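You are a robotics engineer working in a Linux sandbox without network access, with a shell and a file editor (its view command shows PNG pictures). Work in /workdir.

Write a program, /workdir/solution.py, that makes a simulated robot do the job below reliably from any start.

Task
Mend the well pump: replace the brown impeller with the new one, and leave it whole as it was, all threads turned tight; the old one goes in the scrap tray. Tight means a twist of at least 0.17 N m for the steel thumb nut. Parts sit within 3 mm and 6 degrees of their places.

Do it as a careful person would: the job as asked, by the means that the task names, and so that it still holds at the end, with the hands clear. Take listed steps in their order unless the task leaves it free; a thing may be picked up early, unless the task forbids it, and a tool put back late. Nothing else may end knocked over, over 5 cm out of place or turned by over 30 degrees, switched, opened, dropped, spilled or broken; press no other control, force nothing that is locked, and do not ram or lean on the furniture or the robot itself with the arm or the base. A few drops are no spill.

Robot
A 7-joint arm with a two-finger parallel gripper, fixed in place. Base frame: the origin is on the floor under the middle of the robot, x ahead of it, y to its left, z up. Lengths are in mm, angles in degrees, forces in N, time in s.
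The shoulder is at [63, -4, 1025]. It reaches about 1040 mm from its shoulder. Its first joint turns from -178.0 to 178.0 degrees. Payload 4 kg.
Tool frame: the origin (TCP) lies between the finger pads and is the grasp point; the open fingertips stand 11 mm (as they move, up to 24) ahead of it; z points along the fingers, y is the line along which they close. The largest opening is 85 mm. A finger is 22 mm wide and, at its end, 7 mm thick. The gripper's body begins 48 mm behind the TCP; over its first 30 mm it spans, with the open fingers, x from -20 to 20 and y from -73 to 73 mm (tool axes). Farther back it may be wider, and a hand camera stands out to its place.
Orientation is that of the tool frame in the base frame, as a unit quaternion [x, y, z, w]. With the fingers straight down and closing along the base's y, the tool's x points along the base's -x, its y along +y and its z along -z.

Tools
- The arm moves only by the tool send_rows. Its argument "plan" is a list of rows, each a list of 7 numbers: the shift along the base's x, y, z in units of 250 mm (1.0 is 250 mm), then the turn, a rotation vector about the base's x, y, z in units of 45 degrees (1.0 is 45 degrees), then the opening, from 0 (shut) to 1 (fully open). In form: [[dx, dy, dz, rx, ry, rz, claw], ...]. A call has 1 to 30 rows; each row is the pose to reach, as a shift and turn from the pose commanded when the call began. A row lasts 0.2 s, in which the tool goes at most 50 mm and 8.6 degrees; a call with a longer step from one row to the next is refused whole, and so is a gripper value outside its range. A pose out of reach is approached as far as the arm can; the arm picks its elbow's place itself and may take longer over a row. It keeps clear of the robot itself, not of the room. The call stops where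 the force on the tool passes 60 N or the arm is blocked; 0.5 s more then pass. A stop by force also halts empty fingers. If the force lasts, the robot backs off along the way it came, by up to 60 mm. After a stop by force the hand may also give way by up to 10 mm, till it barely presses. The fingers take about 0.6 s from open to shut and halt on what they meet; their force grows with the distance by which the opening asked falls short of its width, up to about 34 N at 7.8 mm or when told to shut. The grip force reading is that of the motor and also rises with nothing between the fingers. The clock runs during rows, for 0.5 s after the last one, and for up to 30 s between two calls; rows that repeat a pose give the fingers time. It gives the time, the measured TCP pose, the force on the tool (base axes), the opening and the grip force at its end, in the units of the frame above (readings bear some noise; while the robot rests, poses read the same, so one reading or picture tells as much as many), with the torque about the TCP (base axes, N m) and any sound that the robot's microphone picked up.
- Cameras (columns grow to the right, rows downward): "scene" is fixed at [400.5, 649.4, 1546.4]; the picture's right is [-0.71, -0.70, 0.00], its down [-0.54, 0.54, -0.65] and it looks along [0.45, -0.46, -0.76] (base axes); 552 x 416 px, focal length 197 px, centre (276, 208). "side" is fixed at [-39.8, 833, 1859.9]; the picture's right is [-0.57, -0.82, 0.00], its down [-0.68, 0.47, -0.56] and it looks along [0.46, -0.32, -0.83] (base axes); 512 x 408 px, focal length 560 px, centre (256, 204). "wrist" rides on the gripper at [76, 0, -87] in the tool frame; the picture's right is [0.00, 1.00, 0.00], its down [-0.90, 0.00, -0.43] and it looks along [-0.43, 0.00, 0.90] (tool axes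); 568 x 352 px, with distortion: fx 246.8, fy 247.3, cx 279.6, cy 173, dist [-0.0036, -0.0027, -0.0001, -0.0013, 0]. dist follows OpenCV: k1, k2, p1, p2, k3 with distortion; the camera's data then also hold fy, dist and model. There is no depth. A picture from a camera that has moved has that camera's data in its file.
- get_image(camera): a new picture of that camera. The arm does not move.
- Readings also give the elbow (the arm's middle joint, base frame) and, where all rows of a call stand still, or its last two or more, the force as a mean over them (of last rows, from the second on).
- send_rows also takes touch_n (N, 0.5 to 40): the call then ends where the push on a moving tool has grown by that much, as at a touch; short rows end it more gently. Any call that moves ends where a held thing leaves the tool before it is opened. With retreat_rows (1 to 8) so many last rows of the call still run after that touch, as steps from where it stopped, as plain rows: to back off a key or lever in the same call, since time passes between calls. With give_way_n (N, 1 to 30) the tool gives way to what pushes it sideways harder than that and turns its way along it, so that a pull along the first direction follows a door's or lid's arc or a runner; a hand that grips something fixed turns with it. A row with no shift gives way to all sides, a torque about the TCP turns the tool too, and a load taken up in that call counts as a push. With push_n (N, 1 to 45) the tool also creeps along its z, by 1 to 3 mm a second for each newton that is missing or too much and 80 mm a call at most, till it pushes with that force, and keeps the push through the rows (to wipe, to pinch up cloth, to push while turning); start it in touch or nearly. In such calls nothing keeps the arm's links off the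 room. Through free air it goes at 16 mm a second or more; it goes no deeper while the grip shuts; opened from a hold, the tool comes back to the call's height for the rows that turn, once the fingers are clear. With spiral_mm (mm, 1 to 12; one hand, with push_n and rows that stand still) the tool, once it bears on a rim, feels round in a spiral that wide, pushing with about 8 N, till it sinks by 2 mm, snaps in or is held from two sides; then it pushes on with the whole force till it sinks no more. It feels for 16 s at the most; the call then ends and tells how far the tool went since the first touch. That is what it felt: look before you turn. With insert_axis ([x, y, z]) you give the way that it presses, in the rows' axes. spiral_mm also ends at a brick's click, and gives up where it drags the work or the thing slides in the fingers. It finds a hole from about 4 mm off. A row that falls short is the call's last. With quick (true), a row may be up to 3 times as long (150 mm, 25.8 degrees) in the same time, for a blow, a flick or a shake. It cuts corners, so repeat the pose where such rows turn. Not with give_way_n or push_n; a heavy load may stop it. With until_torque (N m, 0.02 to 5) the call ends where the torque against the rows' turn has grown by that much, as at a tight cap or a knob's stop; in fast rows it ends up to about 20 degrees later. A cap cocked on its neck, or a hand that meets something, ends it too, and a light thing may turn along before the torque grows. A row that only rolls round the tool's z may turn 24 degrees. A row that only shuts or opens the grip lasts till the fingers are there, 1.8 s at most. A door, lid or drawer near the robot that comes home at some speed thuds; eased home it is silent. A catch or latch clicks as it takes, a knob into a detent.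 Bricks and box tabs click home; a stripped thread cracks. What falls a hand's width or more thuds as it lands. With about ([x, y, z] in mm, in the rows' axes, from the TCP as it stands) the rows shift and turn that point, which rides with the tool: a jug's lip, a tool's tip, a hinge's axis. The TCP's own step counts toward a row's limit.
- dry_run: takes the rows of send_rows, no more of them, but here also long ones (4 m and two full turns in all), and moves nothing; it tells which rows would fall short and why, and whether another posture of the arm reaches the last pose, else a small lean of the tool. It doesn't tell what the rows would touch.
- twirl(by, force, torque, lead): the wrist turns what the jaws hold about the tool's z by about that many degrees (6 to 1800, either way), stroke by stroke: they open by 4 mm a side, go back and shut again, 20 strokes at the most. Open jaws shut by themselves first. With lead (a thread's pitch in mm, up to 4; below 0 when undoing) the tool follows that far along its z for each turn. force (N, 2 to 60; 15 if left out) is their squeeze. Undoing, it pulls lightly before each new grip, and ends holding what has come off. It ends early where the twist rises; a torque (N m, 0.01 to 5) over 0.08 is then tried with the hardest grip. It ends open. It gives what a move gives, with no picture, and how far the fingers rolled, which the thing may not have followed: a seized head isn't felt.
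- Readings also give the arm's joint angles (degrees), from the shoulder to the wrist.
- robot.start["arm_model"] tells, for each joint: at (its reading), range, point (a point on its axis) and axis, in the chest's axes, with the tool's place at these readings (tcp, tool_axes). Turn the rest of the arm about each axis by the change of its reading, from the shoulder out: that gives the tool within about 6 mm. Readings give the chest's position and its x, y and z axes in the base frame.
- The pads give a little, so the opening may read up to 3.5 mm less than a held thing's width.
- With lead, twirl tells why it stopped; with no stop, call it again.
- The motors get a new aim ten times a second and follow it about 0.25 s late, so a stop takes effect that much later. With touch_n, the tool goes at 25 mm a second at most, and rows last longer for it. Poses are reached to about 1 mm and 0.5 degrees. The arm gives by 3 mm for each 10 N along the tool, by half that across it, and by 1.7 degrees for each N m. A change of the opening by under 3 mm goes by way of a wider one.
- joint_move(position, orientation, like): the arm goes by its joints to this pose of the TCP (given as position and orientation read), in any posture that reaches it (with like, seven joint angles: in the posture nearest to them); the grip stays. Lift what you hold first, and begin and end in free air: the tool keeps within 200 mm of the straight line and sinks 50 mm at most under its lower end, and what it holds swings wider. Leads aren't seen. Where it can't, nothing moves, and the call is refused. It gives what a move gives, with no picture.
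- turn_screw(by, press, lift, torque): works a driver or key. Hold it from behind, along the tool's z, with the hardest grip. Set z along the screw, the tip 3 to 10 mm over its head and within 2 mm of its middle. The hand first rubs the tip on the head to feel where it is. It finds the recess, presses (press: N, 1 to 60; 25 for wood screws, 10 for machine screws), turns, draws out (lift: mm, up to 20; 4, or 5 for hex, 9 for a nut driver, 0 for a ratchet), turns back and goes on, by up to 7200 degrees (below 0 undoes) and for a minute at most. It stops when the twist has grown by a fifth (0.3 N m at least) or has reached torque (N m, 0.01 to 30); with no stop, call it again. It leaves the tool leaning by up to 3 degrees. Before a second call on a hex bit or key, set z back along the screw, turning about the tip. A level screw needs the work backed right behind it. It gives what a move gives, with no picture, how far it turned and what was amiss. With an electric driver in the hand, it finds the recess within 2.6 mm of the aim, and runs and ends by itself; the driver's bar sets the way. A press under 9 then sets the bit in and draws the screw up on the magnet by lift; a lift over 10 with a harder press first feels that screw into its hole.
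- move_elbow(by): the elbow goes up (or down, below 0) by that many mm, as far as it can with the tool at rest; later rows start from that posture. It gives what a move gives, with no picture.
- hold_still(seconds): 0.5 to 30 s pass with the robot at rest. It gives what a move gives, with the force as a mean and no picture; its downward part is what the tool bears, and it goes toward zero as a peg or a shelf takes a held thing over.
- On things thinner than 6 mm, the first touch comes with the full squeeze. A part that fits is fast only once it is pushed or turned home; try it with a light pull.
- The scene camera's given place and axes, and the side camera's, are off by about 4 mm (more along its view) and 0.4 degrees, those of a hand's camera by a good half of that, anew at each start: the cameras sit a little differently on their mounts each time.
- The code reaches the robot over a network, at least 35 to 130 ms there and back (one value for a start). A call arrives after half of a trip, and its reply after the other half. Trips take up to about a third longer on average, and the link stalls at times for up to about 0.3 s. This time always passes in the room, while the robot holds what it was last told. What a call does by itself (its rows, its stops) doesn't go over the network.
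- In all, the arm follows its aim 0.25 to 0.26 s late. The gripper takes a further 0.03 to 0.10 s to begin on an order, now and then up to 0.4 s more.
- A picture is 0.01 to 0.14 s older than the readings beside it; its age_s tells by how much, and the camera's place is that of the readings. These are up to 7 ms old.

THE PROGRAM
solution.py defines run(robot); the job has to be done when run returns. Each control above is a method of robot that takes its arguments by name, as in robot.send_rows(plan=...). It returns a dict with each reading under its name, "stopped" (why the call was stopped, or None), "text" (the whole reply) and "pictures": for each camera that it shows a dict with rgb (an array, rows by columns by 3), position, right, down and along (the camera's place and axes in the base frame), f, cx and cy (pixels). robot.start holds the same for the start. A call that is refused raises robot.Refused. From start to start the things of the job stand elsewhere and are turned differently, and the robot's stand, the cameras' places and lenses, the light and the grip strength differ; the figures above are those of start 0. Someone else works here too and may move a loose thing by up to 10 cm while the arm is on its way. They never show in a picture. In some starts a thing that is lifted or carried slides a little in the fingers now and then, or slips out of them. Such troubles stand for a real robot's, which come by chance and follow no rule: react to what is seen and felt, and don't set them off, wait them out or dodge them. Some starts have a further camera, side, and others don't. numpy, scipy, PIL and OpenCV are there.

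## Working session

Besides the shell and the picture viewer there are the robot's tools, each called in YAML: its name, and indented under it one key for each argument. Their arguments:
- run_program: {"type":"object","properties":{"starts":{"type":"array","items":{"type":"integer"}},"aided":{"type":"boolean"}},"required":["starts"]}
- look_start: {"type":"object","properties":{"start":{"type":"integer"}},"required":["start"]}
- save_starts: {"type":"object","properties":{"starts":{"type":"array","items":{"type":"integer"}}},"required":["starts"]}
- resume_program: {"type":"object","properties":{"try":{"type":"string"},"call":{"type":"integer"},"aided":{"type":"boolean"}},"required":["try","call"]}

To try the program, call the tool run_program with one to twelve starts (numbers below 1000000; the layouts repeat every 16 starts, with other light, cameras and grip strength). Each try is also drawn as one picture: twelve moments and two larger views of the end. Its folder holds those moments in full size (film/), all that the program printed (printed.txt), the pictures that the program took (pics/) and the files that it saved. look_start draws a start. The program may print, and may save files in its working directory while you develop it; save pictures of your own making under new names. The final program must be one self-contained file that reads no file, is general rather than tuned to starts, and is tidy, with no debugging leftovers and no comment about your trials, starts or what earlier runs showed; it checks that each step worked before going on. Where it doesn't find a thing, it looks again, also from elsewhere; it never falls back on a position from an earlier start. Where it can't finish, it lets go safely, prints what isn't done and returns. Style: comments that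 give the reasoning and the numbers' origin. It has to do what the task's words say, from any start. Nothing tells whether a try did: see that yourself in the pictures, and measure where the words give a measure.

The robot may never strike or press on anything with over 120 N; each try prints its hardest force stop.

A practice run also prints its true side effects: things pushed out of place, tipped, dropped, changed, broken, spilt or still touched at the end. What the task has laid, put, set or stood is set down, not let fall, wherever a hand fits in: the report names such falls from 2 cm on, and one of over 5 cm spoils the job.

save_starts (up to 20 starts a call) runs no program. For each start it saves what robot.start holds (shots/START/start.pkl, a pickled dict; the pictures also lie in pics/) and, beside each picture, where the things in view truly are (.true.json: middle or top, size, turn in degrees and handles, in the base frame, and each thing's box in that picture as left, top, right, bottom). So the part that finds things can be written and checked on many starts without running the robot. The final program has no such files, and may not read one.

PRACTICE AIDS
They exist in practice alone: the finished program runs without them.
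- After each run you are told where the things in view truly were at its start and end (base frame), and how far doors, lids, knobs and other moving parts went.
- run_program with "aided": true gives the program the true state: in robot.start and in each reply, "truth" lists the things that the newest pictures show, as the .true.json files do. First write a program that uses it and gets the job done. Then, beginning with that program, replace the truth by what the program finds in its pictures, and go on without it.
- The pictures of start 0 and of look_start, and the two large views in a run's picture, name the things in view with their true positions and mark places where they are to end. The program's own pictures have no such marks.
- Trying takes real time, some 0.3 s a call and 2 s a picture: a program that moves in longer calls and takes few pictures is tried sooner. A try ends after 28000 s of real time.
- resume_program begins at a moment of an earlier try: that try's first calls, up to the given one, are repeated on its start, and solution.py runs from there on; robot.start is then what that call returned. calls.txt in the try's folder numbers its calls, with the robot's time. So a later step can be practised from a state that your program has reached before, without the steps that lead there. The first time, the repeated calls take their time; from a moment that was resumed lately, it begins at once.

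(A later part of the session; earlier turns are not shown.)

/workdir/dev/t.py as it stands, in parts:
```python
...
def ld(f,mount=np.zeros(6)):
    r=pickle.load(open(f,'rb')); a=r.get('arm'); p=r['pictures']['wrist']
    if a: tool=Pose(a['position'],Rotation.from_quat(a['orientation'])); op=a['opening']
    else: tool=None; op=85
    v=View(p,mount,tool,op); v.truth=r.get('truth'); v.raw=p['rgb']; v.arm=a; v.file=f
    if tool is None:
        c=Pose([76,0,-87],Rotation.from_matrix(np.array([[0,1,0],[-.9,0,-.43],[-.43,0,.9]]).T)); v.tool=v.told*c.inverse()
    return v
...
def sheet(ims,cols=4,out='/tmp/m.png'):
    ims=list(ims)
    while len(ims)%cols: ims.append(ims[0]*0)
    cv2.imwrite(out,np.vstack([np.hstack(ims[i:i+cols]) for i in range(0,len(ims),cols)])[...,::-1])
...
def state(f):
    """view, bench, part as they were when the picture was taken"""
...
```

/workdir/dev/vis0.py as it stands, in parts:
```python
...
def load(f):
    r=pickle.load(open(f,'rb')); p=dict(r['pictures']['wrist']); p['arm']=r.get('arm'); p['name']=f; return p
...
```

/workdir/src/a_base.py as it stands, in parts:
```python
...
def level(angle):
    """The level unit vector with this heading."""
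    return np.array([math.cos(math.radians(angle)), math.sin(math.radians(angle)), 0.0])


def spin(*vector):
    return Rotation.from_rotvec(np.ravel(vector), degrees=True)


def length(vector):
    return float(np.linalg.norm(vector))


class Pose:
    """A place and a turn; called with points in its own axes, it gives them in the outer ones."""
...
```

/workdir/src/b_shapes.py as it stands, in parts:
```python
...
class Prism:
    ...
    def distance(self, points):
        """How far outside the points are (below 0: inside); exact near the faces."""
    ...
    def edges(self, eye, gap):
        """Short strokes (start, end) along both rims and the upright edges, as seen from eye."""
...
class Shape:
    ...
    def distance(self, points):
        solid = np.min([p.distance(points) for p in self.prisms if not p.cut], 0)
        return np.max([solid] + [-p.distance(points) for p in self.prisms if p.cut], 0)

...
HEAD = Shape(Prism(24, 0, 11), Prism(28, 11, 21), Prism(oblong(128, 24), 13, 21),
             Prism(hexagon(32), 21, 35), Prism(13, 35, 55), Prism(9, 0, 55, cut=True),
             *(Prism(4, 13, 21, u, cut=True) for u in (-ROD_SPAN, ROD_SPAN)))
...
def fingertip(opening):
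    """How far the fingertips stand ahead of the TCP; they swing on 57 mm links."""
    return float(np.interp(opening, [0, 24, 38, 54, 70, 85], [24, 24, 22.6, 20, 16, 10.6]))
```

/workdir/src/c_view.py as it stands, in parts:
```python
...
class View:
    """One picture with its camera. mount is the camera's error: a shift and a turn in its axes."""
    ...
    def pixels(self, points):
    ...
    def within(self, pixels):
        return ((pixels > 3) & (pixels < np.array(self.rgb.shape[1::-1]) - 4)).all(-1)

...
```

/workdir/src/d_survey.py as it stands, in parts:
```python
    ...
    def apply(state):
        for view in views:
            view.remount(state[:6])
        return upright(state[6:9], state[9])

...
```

View /tmp/m.png

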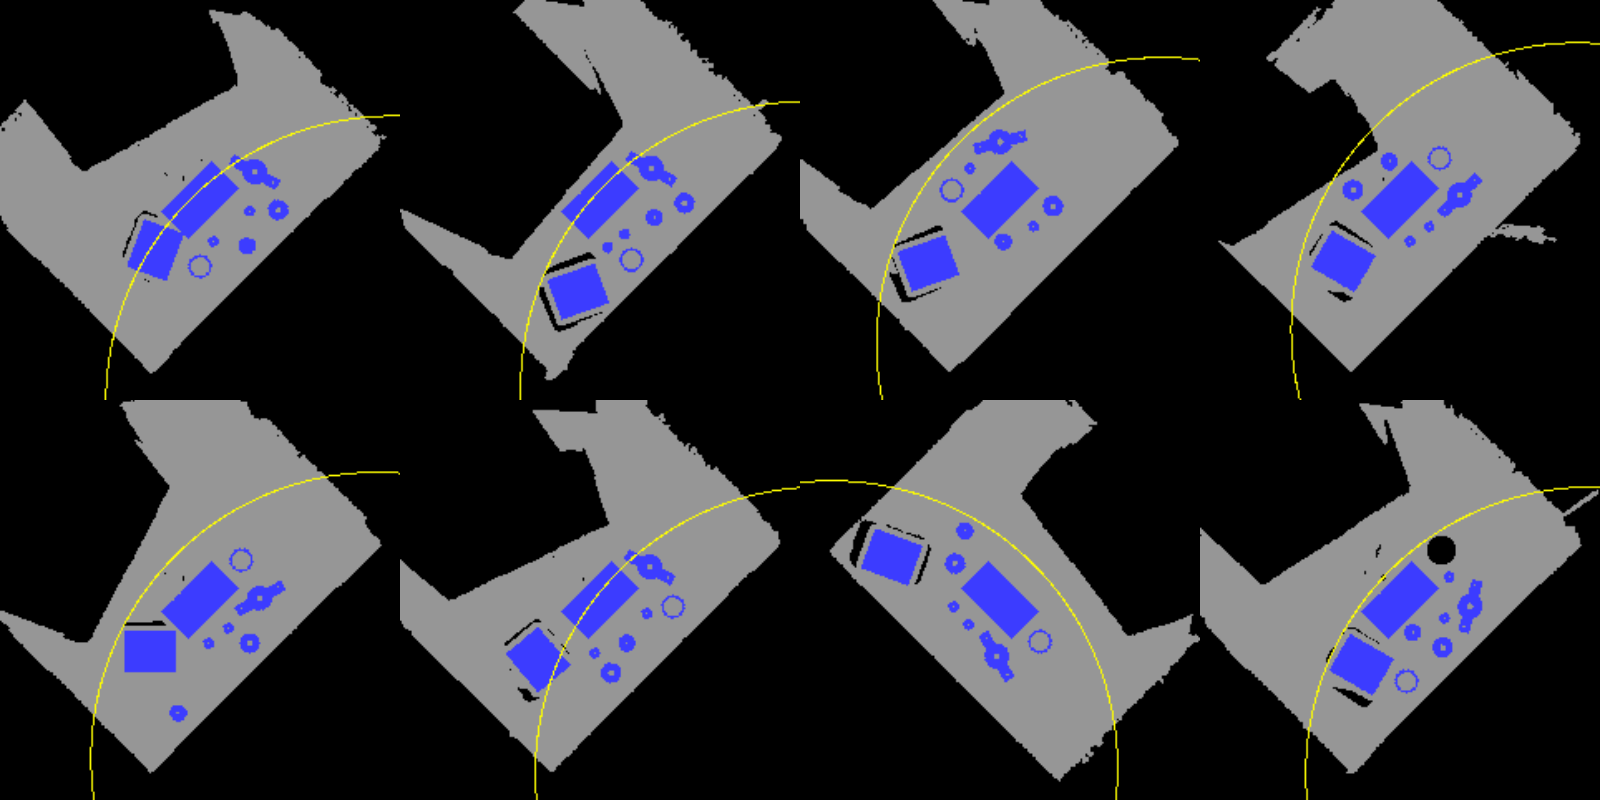

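```bash
cd /workdir; grep "==\|!!\|heard" runs/010_start1/log.txt | sed -n '12,60p' | grep -v "grip\|looks_like.*True\|pulls" | cut -c1-120; echo; grep "==\|!!\|heard" runs/010_start8/log.txt | sed -n '12,45p' | grep -v "grip\|looks_like.*True\|pulls"| cut -c1-120; grep -B7 "set_down.*False" runs/010_start8/log.txt | cut -c1-200; grep -h heard runs/010*/log.txt | sort | uniq -c; python - <<'E'
import pickle,glob
for k in (1,8):
  for f in sorted(glob.glob(f'/workdir/runs/010_start{k}/*vantages*.pkl'))[:7]:
    r=pickle.load(open(f,'rb')); print(f[-28:],[(t['name'][:9],t['centre'],t['tilt']) for t in r['truth'] if 'centre' in t and t['centre'][2]<760 and 'tray' not in t['name']])
E
```

```text
  == find (new impeller) -> (0.70, P([470.63 368.24 720.1 ] yaw 0.0 tilt 0.0))
  == screw_off (nut) -> None
  == parking (nut) -> ([432.64 442.83 748.1 ], -1.68)
  !! set_down (nut) Slipped()
    | heard: thud
  == find (nut) -> (0.66, P([398.46 337.63 720.1 ] yaw 135.1 tilt 0.0))
  == seek (nut) -> None
  == settle_on (nut) -> (0.76, P([398.   337.23 720.1 ] yaw 135.1 tilt 0.0))
  == settle_on (nut) -> (0.65, P([397.68 337.29 720.1 ] yaw 135.1 tilt 0.0))
  == fetch (nut) -> None
  == parking (nut) -> ([432.64 442.83 748.1 ], 1.37)
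  == set_down (nut) -> True
  == screw_off (nut) -> None
  == parking (nut) -> ([396.64 478.83 748.1 ], -22.82)
  == set_down (nut) -> True
  == parking (head) -> ([588.64 374.83 766.6 ], -209.88)
  == set_down (head) -> True
  == parking (sleeve) -> ([368.64 422.83 801.1 ], -74.87)
  == set_down (sleeve) -> True
  == parking (diffuser) -> ([504.64 294.83 746.1 ], -105.08)
  == set_down (diffuser) -> True
  == find_tray () -> P([296.64 550.83 720.1 ] yaw 110.0 tilt 0.0)
  == set_down (impeller) -> True
  == scrap (impeller) -> None
  == settle_on (new impeller) -> (0.02, P([471.9 361.8 720.1] yaw 0.0 tilt 0.0))
  == find (new impeller) -> (0.42, P([449.23 301.19 720.1 ] yaw 0.0 tilt 0.0))
  == find (new impeller) -> (0.46, P([431.42 437.55 720.1 ] yaw 0.0 tilt 0.0))
  == find (new impeller) -> (0.64, P([449.28 297.18 720.1 ] yaw 0.0 tilt 0.0))
  == seek (new impeller) -> None
  == settle_on (new impeller) -> (0.69, P([449.46 296.97 720.1 ] yaw 0.0 tilt 0.0))
  == settle_on (new impeller) -> (0.67, P([449.89 296.44 720.1 ] yaw 0.0 tilt 0.0))
  == fetch (new impeller) -> None

  == find (new impeller) -> (0.09, P([547.66 523.25 720.2 ] yaw 0.0 tilt 0.0))
  == screw_off (nut) -> None
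  == parking (nut) -> ([433.79 354.96 748.2 ], -1.83)
  == set_down (nut) -> True
  == screw_off (nut) -> None
  == parking (nut) -> ([561.79 358.96 748.2 ], -7.32)
    | heard: thud
  !! set_down (nut) Slipped()
  == find (nut) -> (0.87, P([435.42 354.94 720.2 ] yaw 135.1 tilt 0.0))
  == seek (nut) -> None
  == settle_on (nut) -> (0.84, P([434.98 355.28 720.2 ] yaw 135.1 tilt 0.0))
  == settle_on (nut) -> (0.57, P([434.98 355.41 720.2 ] yaw 135.1 tilt 0.0))
  == fetch (nut) -> None
  == parking (nut) -> ([533.79 342.96 748.2 ], -31.08)
  == set_down (nut) -> True
  == parking (head) -> ([597.79 362.96 766.7 ], -194.94)
  == set_down (head) -> False
  == parking (head) -> ([461.79 294.96 766.7 ], -104.70)
  == set_down (head) -> True
  == parking (sleeve) -> ([281.79 446.96 801.2 ], -59.98)
  == set_down (sleeve) -> True
  == parking (diffuser) -> ([365.79 358.96 746.2 ], -59.82)
#139 take>grip>fingers t336 [478.5, 463.7, 878.1] y-134.8 l0.2 F [0.0, -0.7, -0.7] Tz -0.02 op 32.1  
  == grip (head) -> True
  == parking (head) -> ([597.79 362.96 766.7 ], -194.94)
#140 park>set_down>travel>rise>move t338 [478.5, 463.2, 924.8] y-134.8 l0.1 F [-0.5, 0.2, -3.4] Tz -0.02 op 32.1  
#141 park>set_down>travel>fly>move t340 [597.7, 364.8, 925.2] y-194.8 l0.3 F [-0.1, -0.2, -5.0] Tz 0.02 op 32.1  
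#142 park>set_down>travel>fly>move t342 [598.6, 362.0, 792.4] y-194.7 l0.3 F [-0.3, -0.9, -4.2] Tz -0.03 op 32.1  
#143 park>set_down>move t344 [598.3, 363.3, 781.7] y-194.7 l0.3 F [0.1, -0.6, -2.2] Tz 0.01 op 32.1 {'touch_n': 4} stopped in row 6: the force on the tool changed by as much as was asked
  == set_down (head) -> False
      3     | heard: thud
_start1/008_vantages_nut.pkl [('impeller', [455.0, 295.0, 729.0], 0), ('steel thu', [398.0, 337.0, 727.0], 0)]
018_vantages_newimpeller.pkl [('impeller', [450.0, 296.0, 729.0], 0), ('black dif', [505.0, 294.0, 729.0], 0), ('steel sle', [368.0, 423.0, 759.0], 0), ('brass pum', [588.0, 375.0, 747.0], 0), ('steel thu', [398.0, 480.0, 727.0], 0), ('steel thu', [431.0, 440.0, 727.0], 0)]
019_vantages_newimpeller.pkl [('impeller', [450.0, 296.0, 729.0], 0), ('black dif', [505.0, 294.0, 729.0], 0), ('steel sle', [368.0, 423.0, 759.0], 0), ('brass pum', [588.0, 375.0, 747.0], 0), ('steel thu', [398.0, 480.0, 727.0], 0), ('steel thu', [431.0, 440.0, 727.0], 0), ('brown imp', [295.0, 549.0, 733.0], 0)]
020_vantages_newimpeller.pkl [('impeller', [450.0, 296.0, 729.0], 0), ('black dif', [505.0, 294.0, 729.0], 0), ('steel sle', [368.0, 423.0, 759.0], 0), ('brass pum', [588.0, 375.0, 747.0], 0), ('steel thu', [398.0, 480.0, 727.0], 0), ('steel thu', [431.0, 440.0, 727.0], 0), ('brown imp', [295.0, 549.0, 733.0], 0)]
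_start1/040_vantages_nut.pkl [('steel thu', [390.0, 574.0, 727.0], 0), ('steel thu', [431.0, 440.0, 727.0], 0), ('brown imp', [295.0, 549.0, 733.0], 0)]
_start1/045_vantages_nut.pkl [('steel thu', [390.0, 574.0, 727.0], 0), ('brown imp', [295.0, 549.0, 733.0], 0)]
_start8/009_vantages_nut.pkl [('impeller', [399.0, 433.0, 729.0], 0), ('steel thu', [561.0, 361.0, 727.0], 0), ('steel thu', [434.0, 356.0, 727.0], 0)]
art8/027_vantages_sleeve.pkl [('steel sle', [-305.0, 637.0, 27.0], 90), ('brass pum', [462.0, 294.0, 747.0], 0), ('steel thu', [567.0, 367.0, 727.0], 0), ('steel thu', [533.0, 344.0, 727.0], 0), ('brown imp', [321.0, 555.0, 733.0], 0)]
art8/028_vantages_sleeve.pkl [('steel sle', [-458.0, 874.0, 27.0], 90), ('brass pum', [462.0, 294.0, 747.0], 0), ('steel thu', [567.0, 367.0, 727.0], 0), ('steel thu', [533.0, 344.0, 727.0], 0), ('brown imp', [321.0, 555.0, 733.0], 0)]
art8/029_vantages_sleeve.pkl [('steel sle', [-463.0, 882.0, 27.0], 90), ('brass pum', [462.0, 294.0, 747.0], 0), ('steel thu', [567.0, 367.0, 727.0], 0), ('steel thu', [533.0, 344.0, 727.0], 0), ('brown imp', [321.0, 555.0, 733.0], 0)]
art8/030_vantages_sleeve.pkl [('steel sle', [-463.0, 882.0, 27.0], 90), ('brass pum', [462.0, 294.0, 747.0], 0), ('steel thu', [567.0, 367.0, 727.0], 0), ('steel thu', [533.0, 344.0, 727.0], 0), ('brown imp', [321.0, 555.0, 733.0], 0)]
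art8/031_vantages_sleeve.pkl [('steel sle', [-463.0, 882.0, 27.0], 90), ('brass pum', [462.0, 294.0, 747.0], 0), ('steel thu', [567.0, 367.0, 727.0], 0), ('steel thu', [533.0, 344.0, 727.0], 0)]
art8/032_vantages_sleeve.pkl [('steel sle', [-463.0, 882.0, 27.0], 90), ('brass pum', [462.0, 294.0, 747.0], 0), ('steel thu', [567.0, 367.0, 727.0], 0), ('steel thu', [533.0, 344.0, 727.0], 0), ('brown imp', [321.0, 555.0, 733.0], 0)]
```

```bash
cd /workdir; cat > /tmp/t14.py <<'E'
exec(open('/workdir/dev/t.py').read())
ims=[]
fs=['runs/010_start1/008_vantages_nut.pkl','runs/010_start1/018_vantages_newimpeller.pkl','runs/010_start1/040_vantages_nut.pkl','runs/010_start8/009_vantages_nut.pkl']
for k in (0,2,3,5): fs+=[glob.glob(f'runs/010_start{k}/*scrap*.pkl')[0], sorted(glob.glob(f'runs/010_start{k}/*fetch_diffuser*.pkl'))[0]]
for f in fs:
    v,B,part=state(f)
    bare=B.bare(v)
    im=v.raw.copy()[...,:3]
    edge=cv2.morphologyEx((bare>0).astype(np.uint8),cv2.MORPH_GRADIENT,np.ones((2,2)))>0
    im[edge]=(0,255,0)
    edge=cv2.morphologyEx((v.nearness>0).astype(np.uint8),cv2.MORPH_GRADIENT,np.ones((2,2)))>0
    im[edge]=(255,0,255)
    im=np.ascontiguousarray(im[::-1,::-1]); cv2.putText(im,f[5:],(3,12),0,.45,(255,255,0))
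    ims.append(im)
sheet(ims,3)
E
python /tmp/t14.py
```

```text
(no output)
```

View /tmp/m.png

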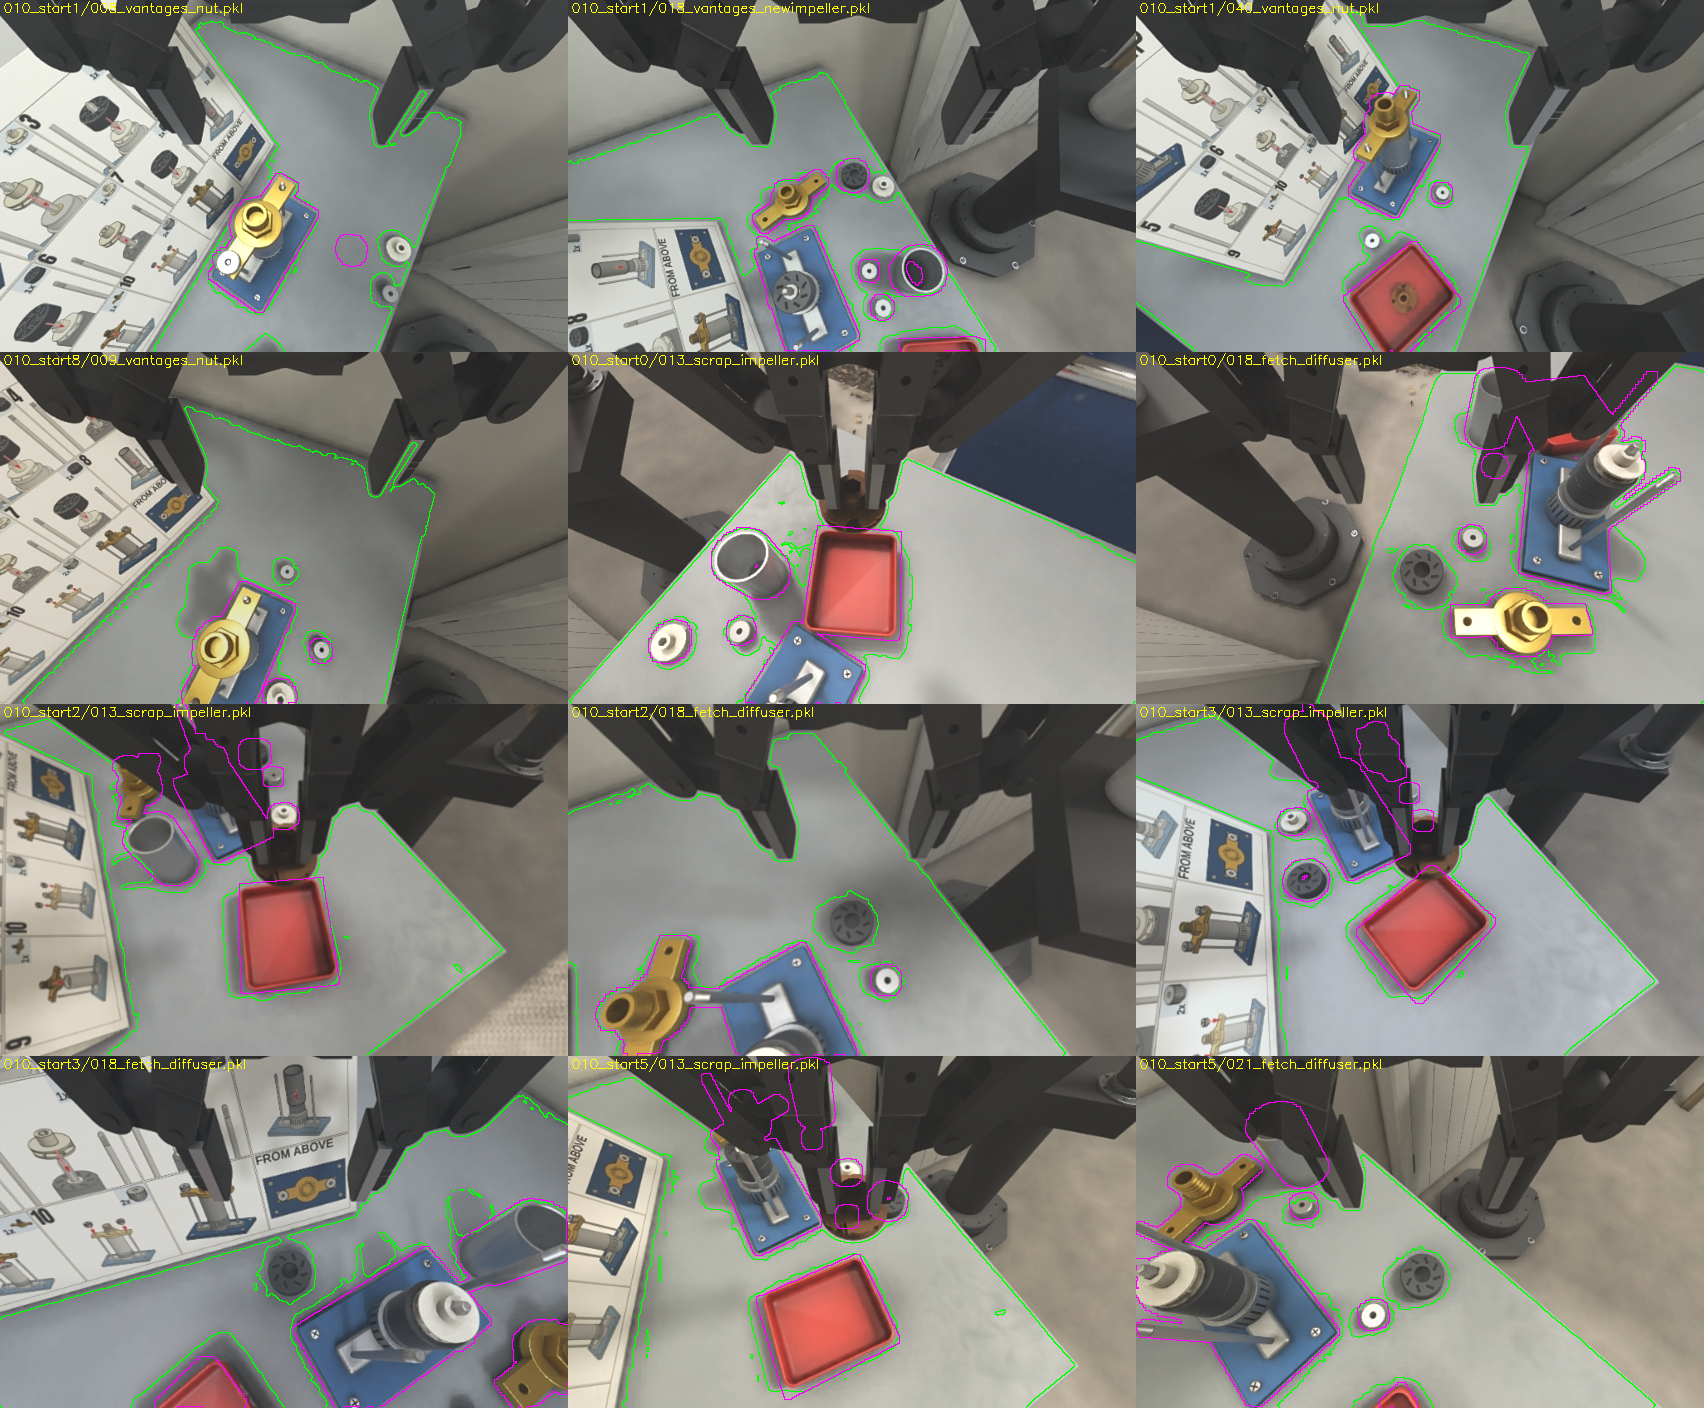

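```bash
cd /workdir; cp -r src /tmp/src_v1; cat > /tmp/t15.py <<'E'
exec(open('/workdir/dev/t.py').read())
def hand_balls(opening):
    half, tip = opening / 2, fingertip(opening)
    balls = [(0, y, -67, 22) for y in (-53, -27, 0, 27, 53)]
    balls += [(*(24 * level(angle)[:2]), -100, 22) for angle in range(0, 360, 45)] + [(-34, 0, -100, 22)]
    balls += [(58, 0, -96, 26), (82, 0, -96, 26), (60, 0, -125, 26)]
    balls += [(0, 0, z, 58) for z in (-170, -220, -270, -320)]
    for side in (-1, 1):
        balls += [(x, side * (half + 3.5), tip - back, 3.7) for x in (-7.5, 0, 7.5) for back in (3.7, 11, 18)]
        balls += [(x, side * (half + 11), tip - back, 10) for x in (-6, 6) for back in (30, 42)]
        balls += [(0, side * (half + 18), -40, 20)]
    return np.array(balls, float)
ims=[]
for k in range(16):
    s=pickle.load(open(f'shots/{k}/start.pkl','rb')); tool=Pose(s['position'],Rotation.from_quat(s['orientation']))
    for cam in ('side','scene'):
        if cam not in s['pictures']: continue
        v=View(s['pictures'][cam]); c=tool([20,0,-90]); d=length(c-v.camera.place); px=v.pixels(c); res=v.focal[0]/d
        if not v.within(px) or res<0.42: continue
        S=2.0/res; M=np.array([[S,0,250-S*px[0]],[0,S,250-S*px[1]]])
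        im=cv2.warpAffine(s['pictures'][cam]['rgb'],M,(500,500),flags=cv2.INTER_CUBIC); mask=np.zeros((500,500),np.uint8)
        for b in hand_balls(85):
            p=tool(b[:3]); q=M@np.r_[v.pixels(p),1]; r=b[3]*v.focal[0]/((p-v.camera.place)@v.camera.axis)*S
            cv2.circle(mask,tuple(int(x) for x in q),int(r),1,-1)
        im[cv2.morphologyEx(mask,cv2.MORPH_GRADIENT,np.ones((2,2)))>0]=(0,255,0)
        cv2.putText(im,f'{k} {cam} {res:.2f}',(3,14),0,.5,(255,255,0)); ims.append((res,im))
ims.sort(key=lambda x:-x[0]); sheet([i for r,i in ims[:8]],4)
# rest poses of the head
from scipy.spatial import ConvexHull
g=np.stack(np.meshgrid(np.arange(-64,65,1.),np.arange(-29,30,1.),np.arange(.5,55,1.)),-1).reshape(-1,3); com=g[HEAD.distance(g)<0].mean(0); print('com',com)
rims=np.vstack([p.edges(np.array([0,0,1e3]),2)[0] for p in HEAD.prisms if not p.cut])
T,Sp=np.meshgrid(np.arange(0,181,2),np.arange(0,180,3),indexing='ij')
H=np.array([[-(spin(0,t,0)*spin(0,0,s)).apply(rims-com)[:,2].min() for s in Sp[0]] for t in T[:,0]])
m=(H<=ndimage.minimum_filter(H,5,mode=['nearest','wrap'])+1e-6)
print([(t,s,round(h,1)) for t,s,h in zip(T[m],Sp[m],H[m]) if 0<t<180])
E
python /tmp/t15.py
```

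```text
com [-0.04  0.01 17.46]
[(np.int64(70), np.int64(84), np.float64(28.5)), (np.int64(70), np.int64(93), np.float64(28.5)), (np.int64(70), np.int64(102), np.float64(28.5)), (np.int64(90), np.int64(0), np.float64(64.0)), (np.int64(90), np.int64(81), np.float64(28.0)), (np.int64(90), np.int64(93), np.float64(28.0)), (np.int64(90), np.int64(102), np.float64(28.0)), (np.int64(114), np.int64(102), np.float64(27.1)), (np.int64(146), np.int64(156), np.float64(38.4)), (np.int64(148), np.int64(177), np.float64(38.7))]
```

View /tmp/m.png

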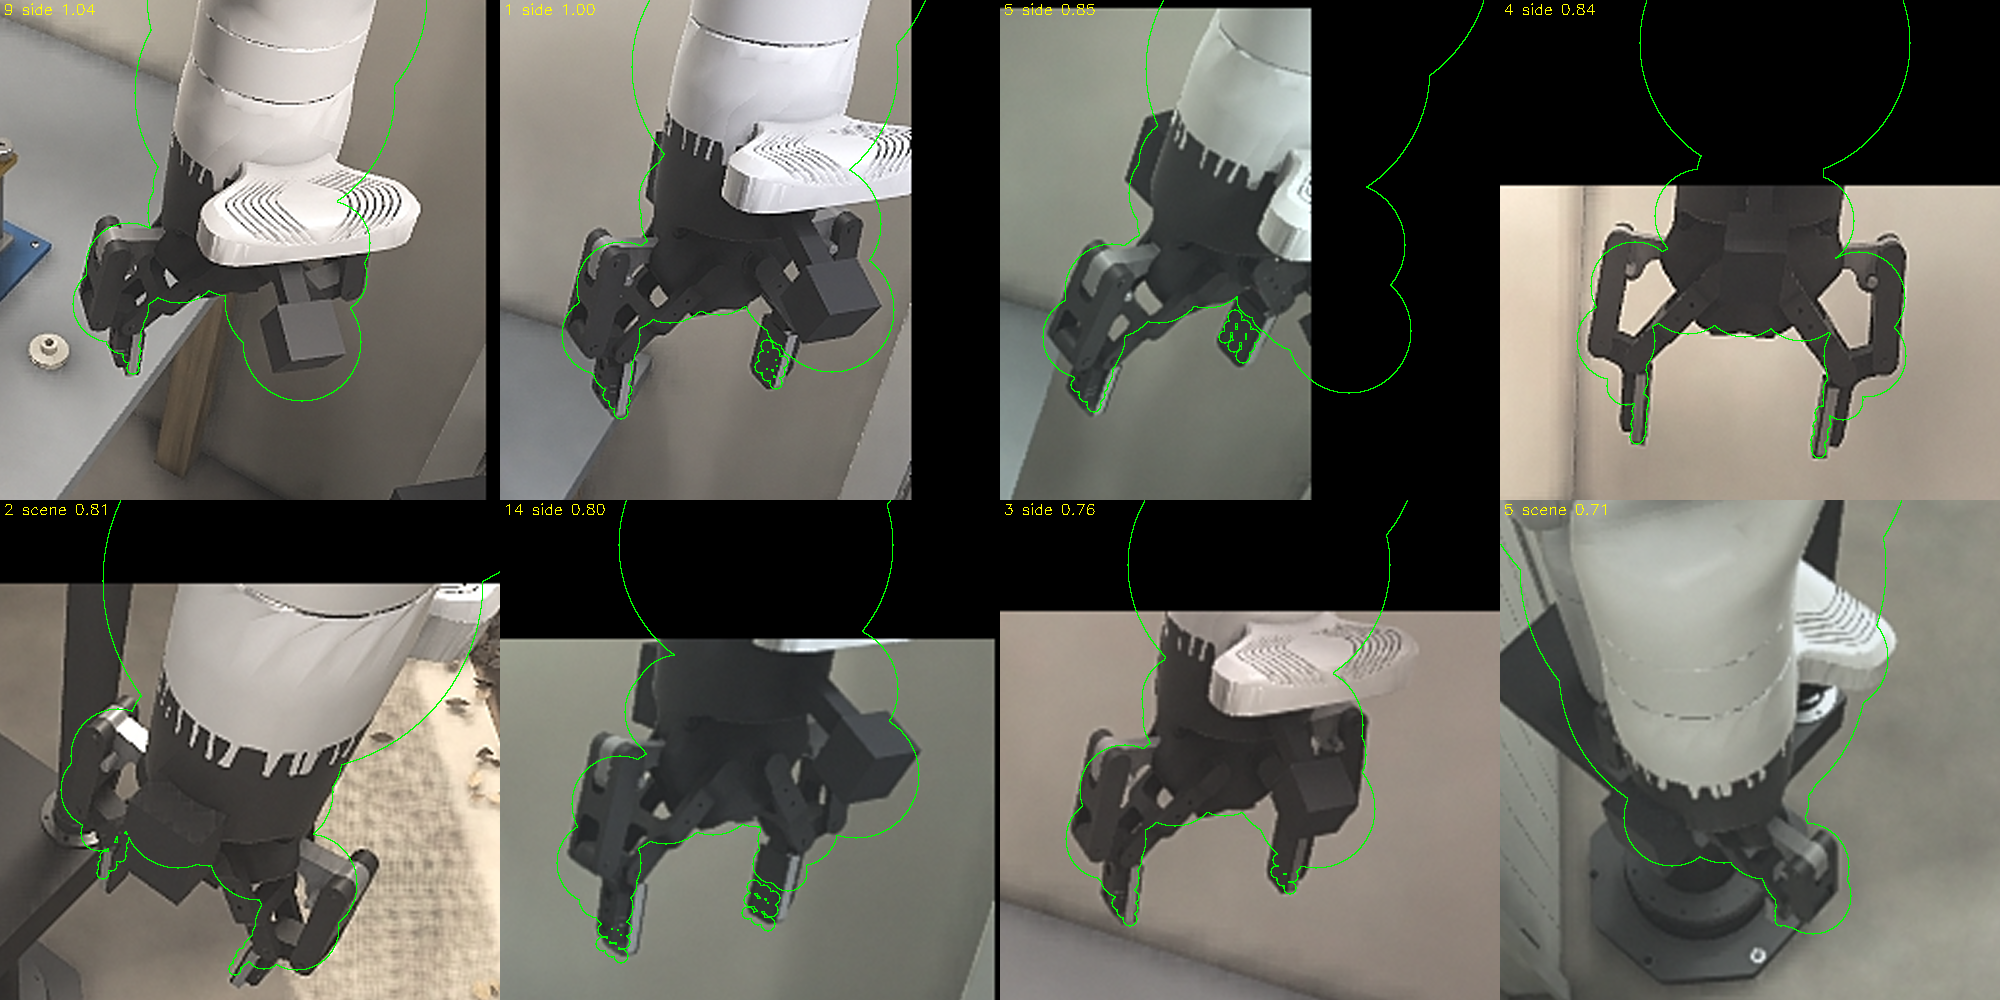

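```bash
cd /workdir && ls && wc -l src/* && cat build.sh && cat src/a_base.py src/b_shapes.py
```

```text
build.sh
dev
pics
runs
shots
solution.py
src
start0
   80 src/a_base.py
  111 src/b_shapes.py
  239 src/c_view.py
   42 src/d_survey.py
  139 src/e_hand.py
  189 src/f_bench.py
  494 src/g_job.py
   67 src/z_dev.py
 1361 total
#!/bin/sh
# build.sh [final]
cd /workdir
if [ "$1" = final ]; then cat src/[a-y]_*.py > solution.py; else cat src/[a-z]_*.py > solution.py; fi
python -c "import ast;ast.parse(open('solution.py').read())" && wc -l solution.py
"""Mend the well pump: strip it down to the brown impeller, scrap that, fit the new one, build it up.

Lengths are in mm, angles in degrees, forces in N. The hand camera does all the measuring: it is
calibrated on the pump itself, and parts are then found by fitting their outlines to its pictures.
"""
import math

import cv2
import numpy as np
from scipy import ndimage
from scipy.optimize import least_squares
from scipy.spatial.transform import Rotation

UP = np.array([0.0, 0.0, 1.0])


class Failed(Exception):
    """The job can't go on."""


class Slipped(Exception):
    """The part that was in the fingers has left them."""


def wrap(angle, period=360):
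    return (angle + period / 2) % period - period / 2


def heading(vector):
    return math.degrees(math.atan2(vector[1], vector[0]))


def level(angle):
    """The level unit vector with this heading."""
    return np.array([math.cos(math.radians(angle)), math.sin(math.radians(angle)), 0.0])


def spin(*vector):
    return Rotation.from_rotvec(np.ravel(vector), degrees=True)


def length(vector):
    return float(np.linalg.norm(vector))


class Pose:
    """A place and a turn; called with points in its own axes, it gives them in the outer ones."""

    def __init__(self, place, turn=Rotation.identity()):
        self.place, self.turn = np.array(place, float), turn

    def __call__(self, points):
        return np.asarray(points, float) @ self.turn.as_matrix().T + self.place

    def __mul__(self, inner):
        return Pose(self(inner.place), self.turn * inner.turn)

    def inverse(self):
        return Pose(-self.turn.inv().apply(self.place), self.turn.inv())

    def shifted(self, by):
        return Pose(self.place + by, self.turn)

    @property
    def axis(self):
        return self.turn.apply(UP)

    @property
    def yaw(self):
        return heading(self.turn.apply([1, 0, 0]))

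    @property
    def tilt(self):
        return math.degrees(math.acos(np.clip(self.axis[2], -1, 1)))


def upright(place, yaw=0.0):
    return Pose(place, spin(yaw * UP))


# ---------------------------------------------------------------- the shapes of the things

class Prism:
    """An upright prism; its section is a circle (given by a radius) or a convex polygon."""

    def __init__(self, section, low, high, u=0.0, cut=False):
        self.round = np.isscalar(section)
        self.section = section if self.round else np.array(section, float)
        self.low, self.high, self.middle, self.cut = low, high, np.array([u, 0.0]), cut

    def distance(self, points):
        """How far outside the points are (below 0: inside); exact near the faces."""
        flat = points[..., :2] - self.middle
        if self.round:
            side = np.hypot(flat[..., 0], flat[..., 1]) - self.section
        else:
            run = np.roll(self.section, -1, 0) - self.section
            out = run[:, ::-1] * [1, -1] / np.linalg.norm(run, axis=1)[:, None]
            side = (flat @ out.T - (out * self.section).sum(1)).max(-1)
        ends = np.maximum(self.low - points[..., 2], points[..., 2] - self.high)
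        return np.maximum(side, ends - 0.7 * self.cut)  # a cut breaks through the face it ends on

    def edges(self, eye, gap):
        """Short strokes (start, end) along both rims and the upright edges, as seen from eye."""
        if self.round:
            steps = max(16, int(2 * math.pi * self.section / gap))
            angles = np.linspace(0, 2 * math.pi, steps + 1)
            rim = self.section * np.c_[np.cos(angles), np.sin(angles)]
            to_eye = eye[:2] - self.middle
            aside = math.degrees(math.acos(min(1, self.section / (length(to_eye) + 1e-9))))
            posts = [self.section * level(heading(to_eye) + s * aside)[:2] for s in (-1, 1) if aside]
        else:
            posts = self.section
            rim = np.vstack([np.linspace(a, b, max(4, int(length(b - a) / gap)), endpoint=False)
                             for a, b in zip(posts, np.roll(posts, -1, 0))] + [posts[:1]])
        lines = [np.c_[rim + self.middle, np.full(len(rim), z)] for z in (self.low, self.high)]
        steps = max(2, int((self.high - self.low) / gap / 2))
        lines += [np.linspace([*(p + self.middle), self.low], [*(p + self.middle), self.high], steps)
                  for p in posts]
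        return np.vstack([line[:-1] for line in lines]), np.vstack([line[1:] for line in lines])


def hexagon(across_flats):
    """Two of its flats face along x."""
    return [across_flats / math.sqrt(3) * level(30 + 60 * k)[:2] for k in range(6)]


def oblong(long, wide):
    return np.array([[1, -1], [1, 1], [-1, 1], [-1, -1]]) * [long / 2, wide / 2]


class Shape:
    """Prisms put together or cut out. The origin is the middle of the underside."""

    def __init__(self, *prisms):
        self.prisms = prisms
        self.height = max(p.high for p in prisms if not p.cut)
        self.radius = max(p.section if p.round else length(p.section[0]) for p in prisms)
        line = np.arange(-self.radius, self.radius + 1, 2.5)
        points = np.stack(np.meshgrid(line, line, np.arange(self.height, 0, -3)), -1).reshape(-1, 3)
        self.cloud = points[np.abs(self.distance(points) + 1) < 1.6]  # points all over its skin

    def distance(self, points):
        solid = np.min([p.distance(points) for p in self.prisms if not p.cut], 0)
        return np.max([solid] + [-p.distance(points) for p in self.prisms if p.cut], 0)

    def outline(self, eye):
        """Points on the edges that show from eye (in the shape's axes), and the edges' ways."""
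        gap = 1.2 + self.radius / 25
        starts, ends = (np.vstack(x) for x in zip(*(p.edges(eye, gap) for p in self.prisms)))
        points, ways = (starts + ends) / 2, ends - starts
        ways /= np.linalg.norm(ways, axis=1)[:, None]
        sight = (eye - points) / np.linalg.norm(eye - points, axis=1)[:, None]
        steps = np.geomspace(1, math.hypot(2 * self.radius, self.height), 24)
        shows = self.distance(points[:, None] + sight[:, None] * steps[:, None]).min(1) > -0.3
        # A true edge has both matter and air next to it.
        around = self.distance(points[:, None] + 0.6 * (np.indices((2, 2, 2)).reshape(3, 8).T * 2 - 1))
        shows &= (around.min(1) < 0) & (around.max(1) > 0)
        return points[shows], ways[shows]


# The sizes are those of this type of pump, measured in close pictures and between the fingers.
ROD_SPAN = 52       # of each tie rod from the pump's axis
ROD_TOP = 143.5     # this and the next heights are over the table
SHAFT_TOP = 120
NUT_SEAT, HEAD_SEAT, SLEEVE_SEAT, DIFFUSER_SEAT, IMPELLER_SEAT = 132, 111, 44, 56, 57
STAGE, STAGES = 18, 3
PLATE = (170, 90, 10)
TRAY_SIZE, TRAY_FLOOR = (120, 100), 4

TRAY = Shape(Prism(oblong(*TRAY_SIZE), 0, 28), Prism(oblong(108, 88), TRAY_FLOOR, 28, cut=True))
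BASE = Shape(Prism(oblong(*PLATE[:2]), 0, PLATE[2]), Prism(30, 0, DIFFUSER_SEAT), Prism(4.6, 0, SHAFT_TOP),
             Prism(oblong(128, 24), 0, 20), *(Prism(3, 0, ROD_TOP, u) for u in (-ROD_SPAN, ROD_SPAN)))
SCREW = Shape(Prism(4.3, 0, 2.4))
SCREWS = [(u, v, PLATE[2]) for u in (-72, 72) for v in (-32, 32)]
NUT = Shape(Prism(7, 0, 4), Prism(11.3, 4, 15), Prism(3.2, 0, 15, cut=True))
SPOUT = Shape(Prism(13, 0, 1), Prism(9, 0, 1, cut=True))
HEAD = Shape(Prism(24, 0, 11), Prism(28, 11, 21), Prism(oblong(128, 24), 13, 21),
             Prism(hexagon(32), 21, 35), Prism(13, 35, 55), Prism(9, 0, 55, cut=True),
             *(Prism(4, 13, 21, u, cut=True) for u in (-ROD_SPAN, ROD_SPAN)))
SLEEVE = Shape(Prism(26.6, 0, 77.8), Prism(24.3, 0, 77.8, cut=True))
DIFFUSER = Shape(Prism(22.7, 0, 17.8), Prism(8.6, 0, 17.8, cut=True), Prism(21, 0, 14.8, cut=True))
IMPELLER = Shape(Prism(19, 0, 8), Prism(8, 8, 18), Prism(hexagon(8.6), 0, 18, cut=True))
HUB = Shape(Prism(8, 0, 10), Prism(hexagon(8.6), 0, 10, cut=True))


def fingertip(opening):
    """How far the fingertips stand ahead of the TCP; they swing on 57 mm links."""
    return float(np.interp(opening, [0, 24, 38, 54, 70, 85], [24, 24, 22.6, 20, 16, 10.6]))
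```

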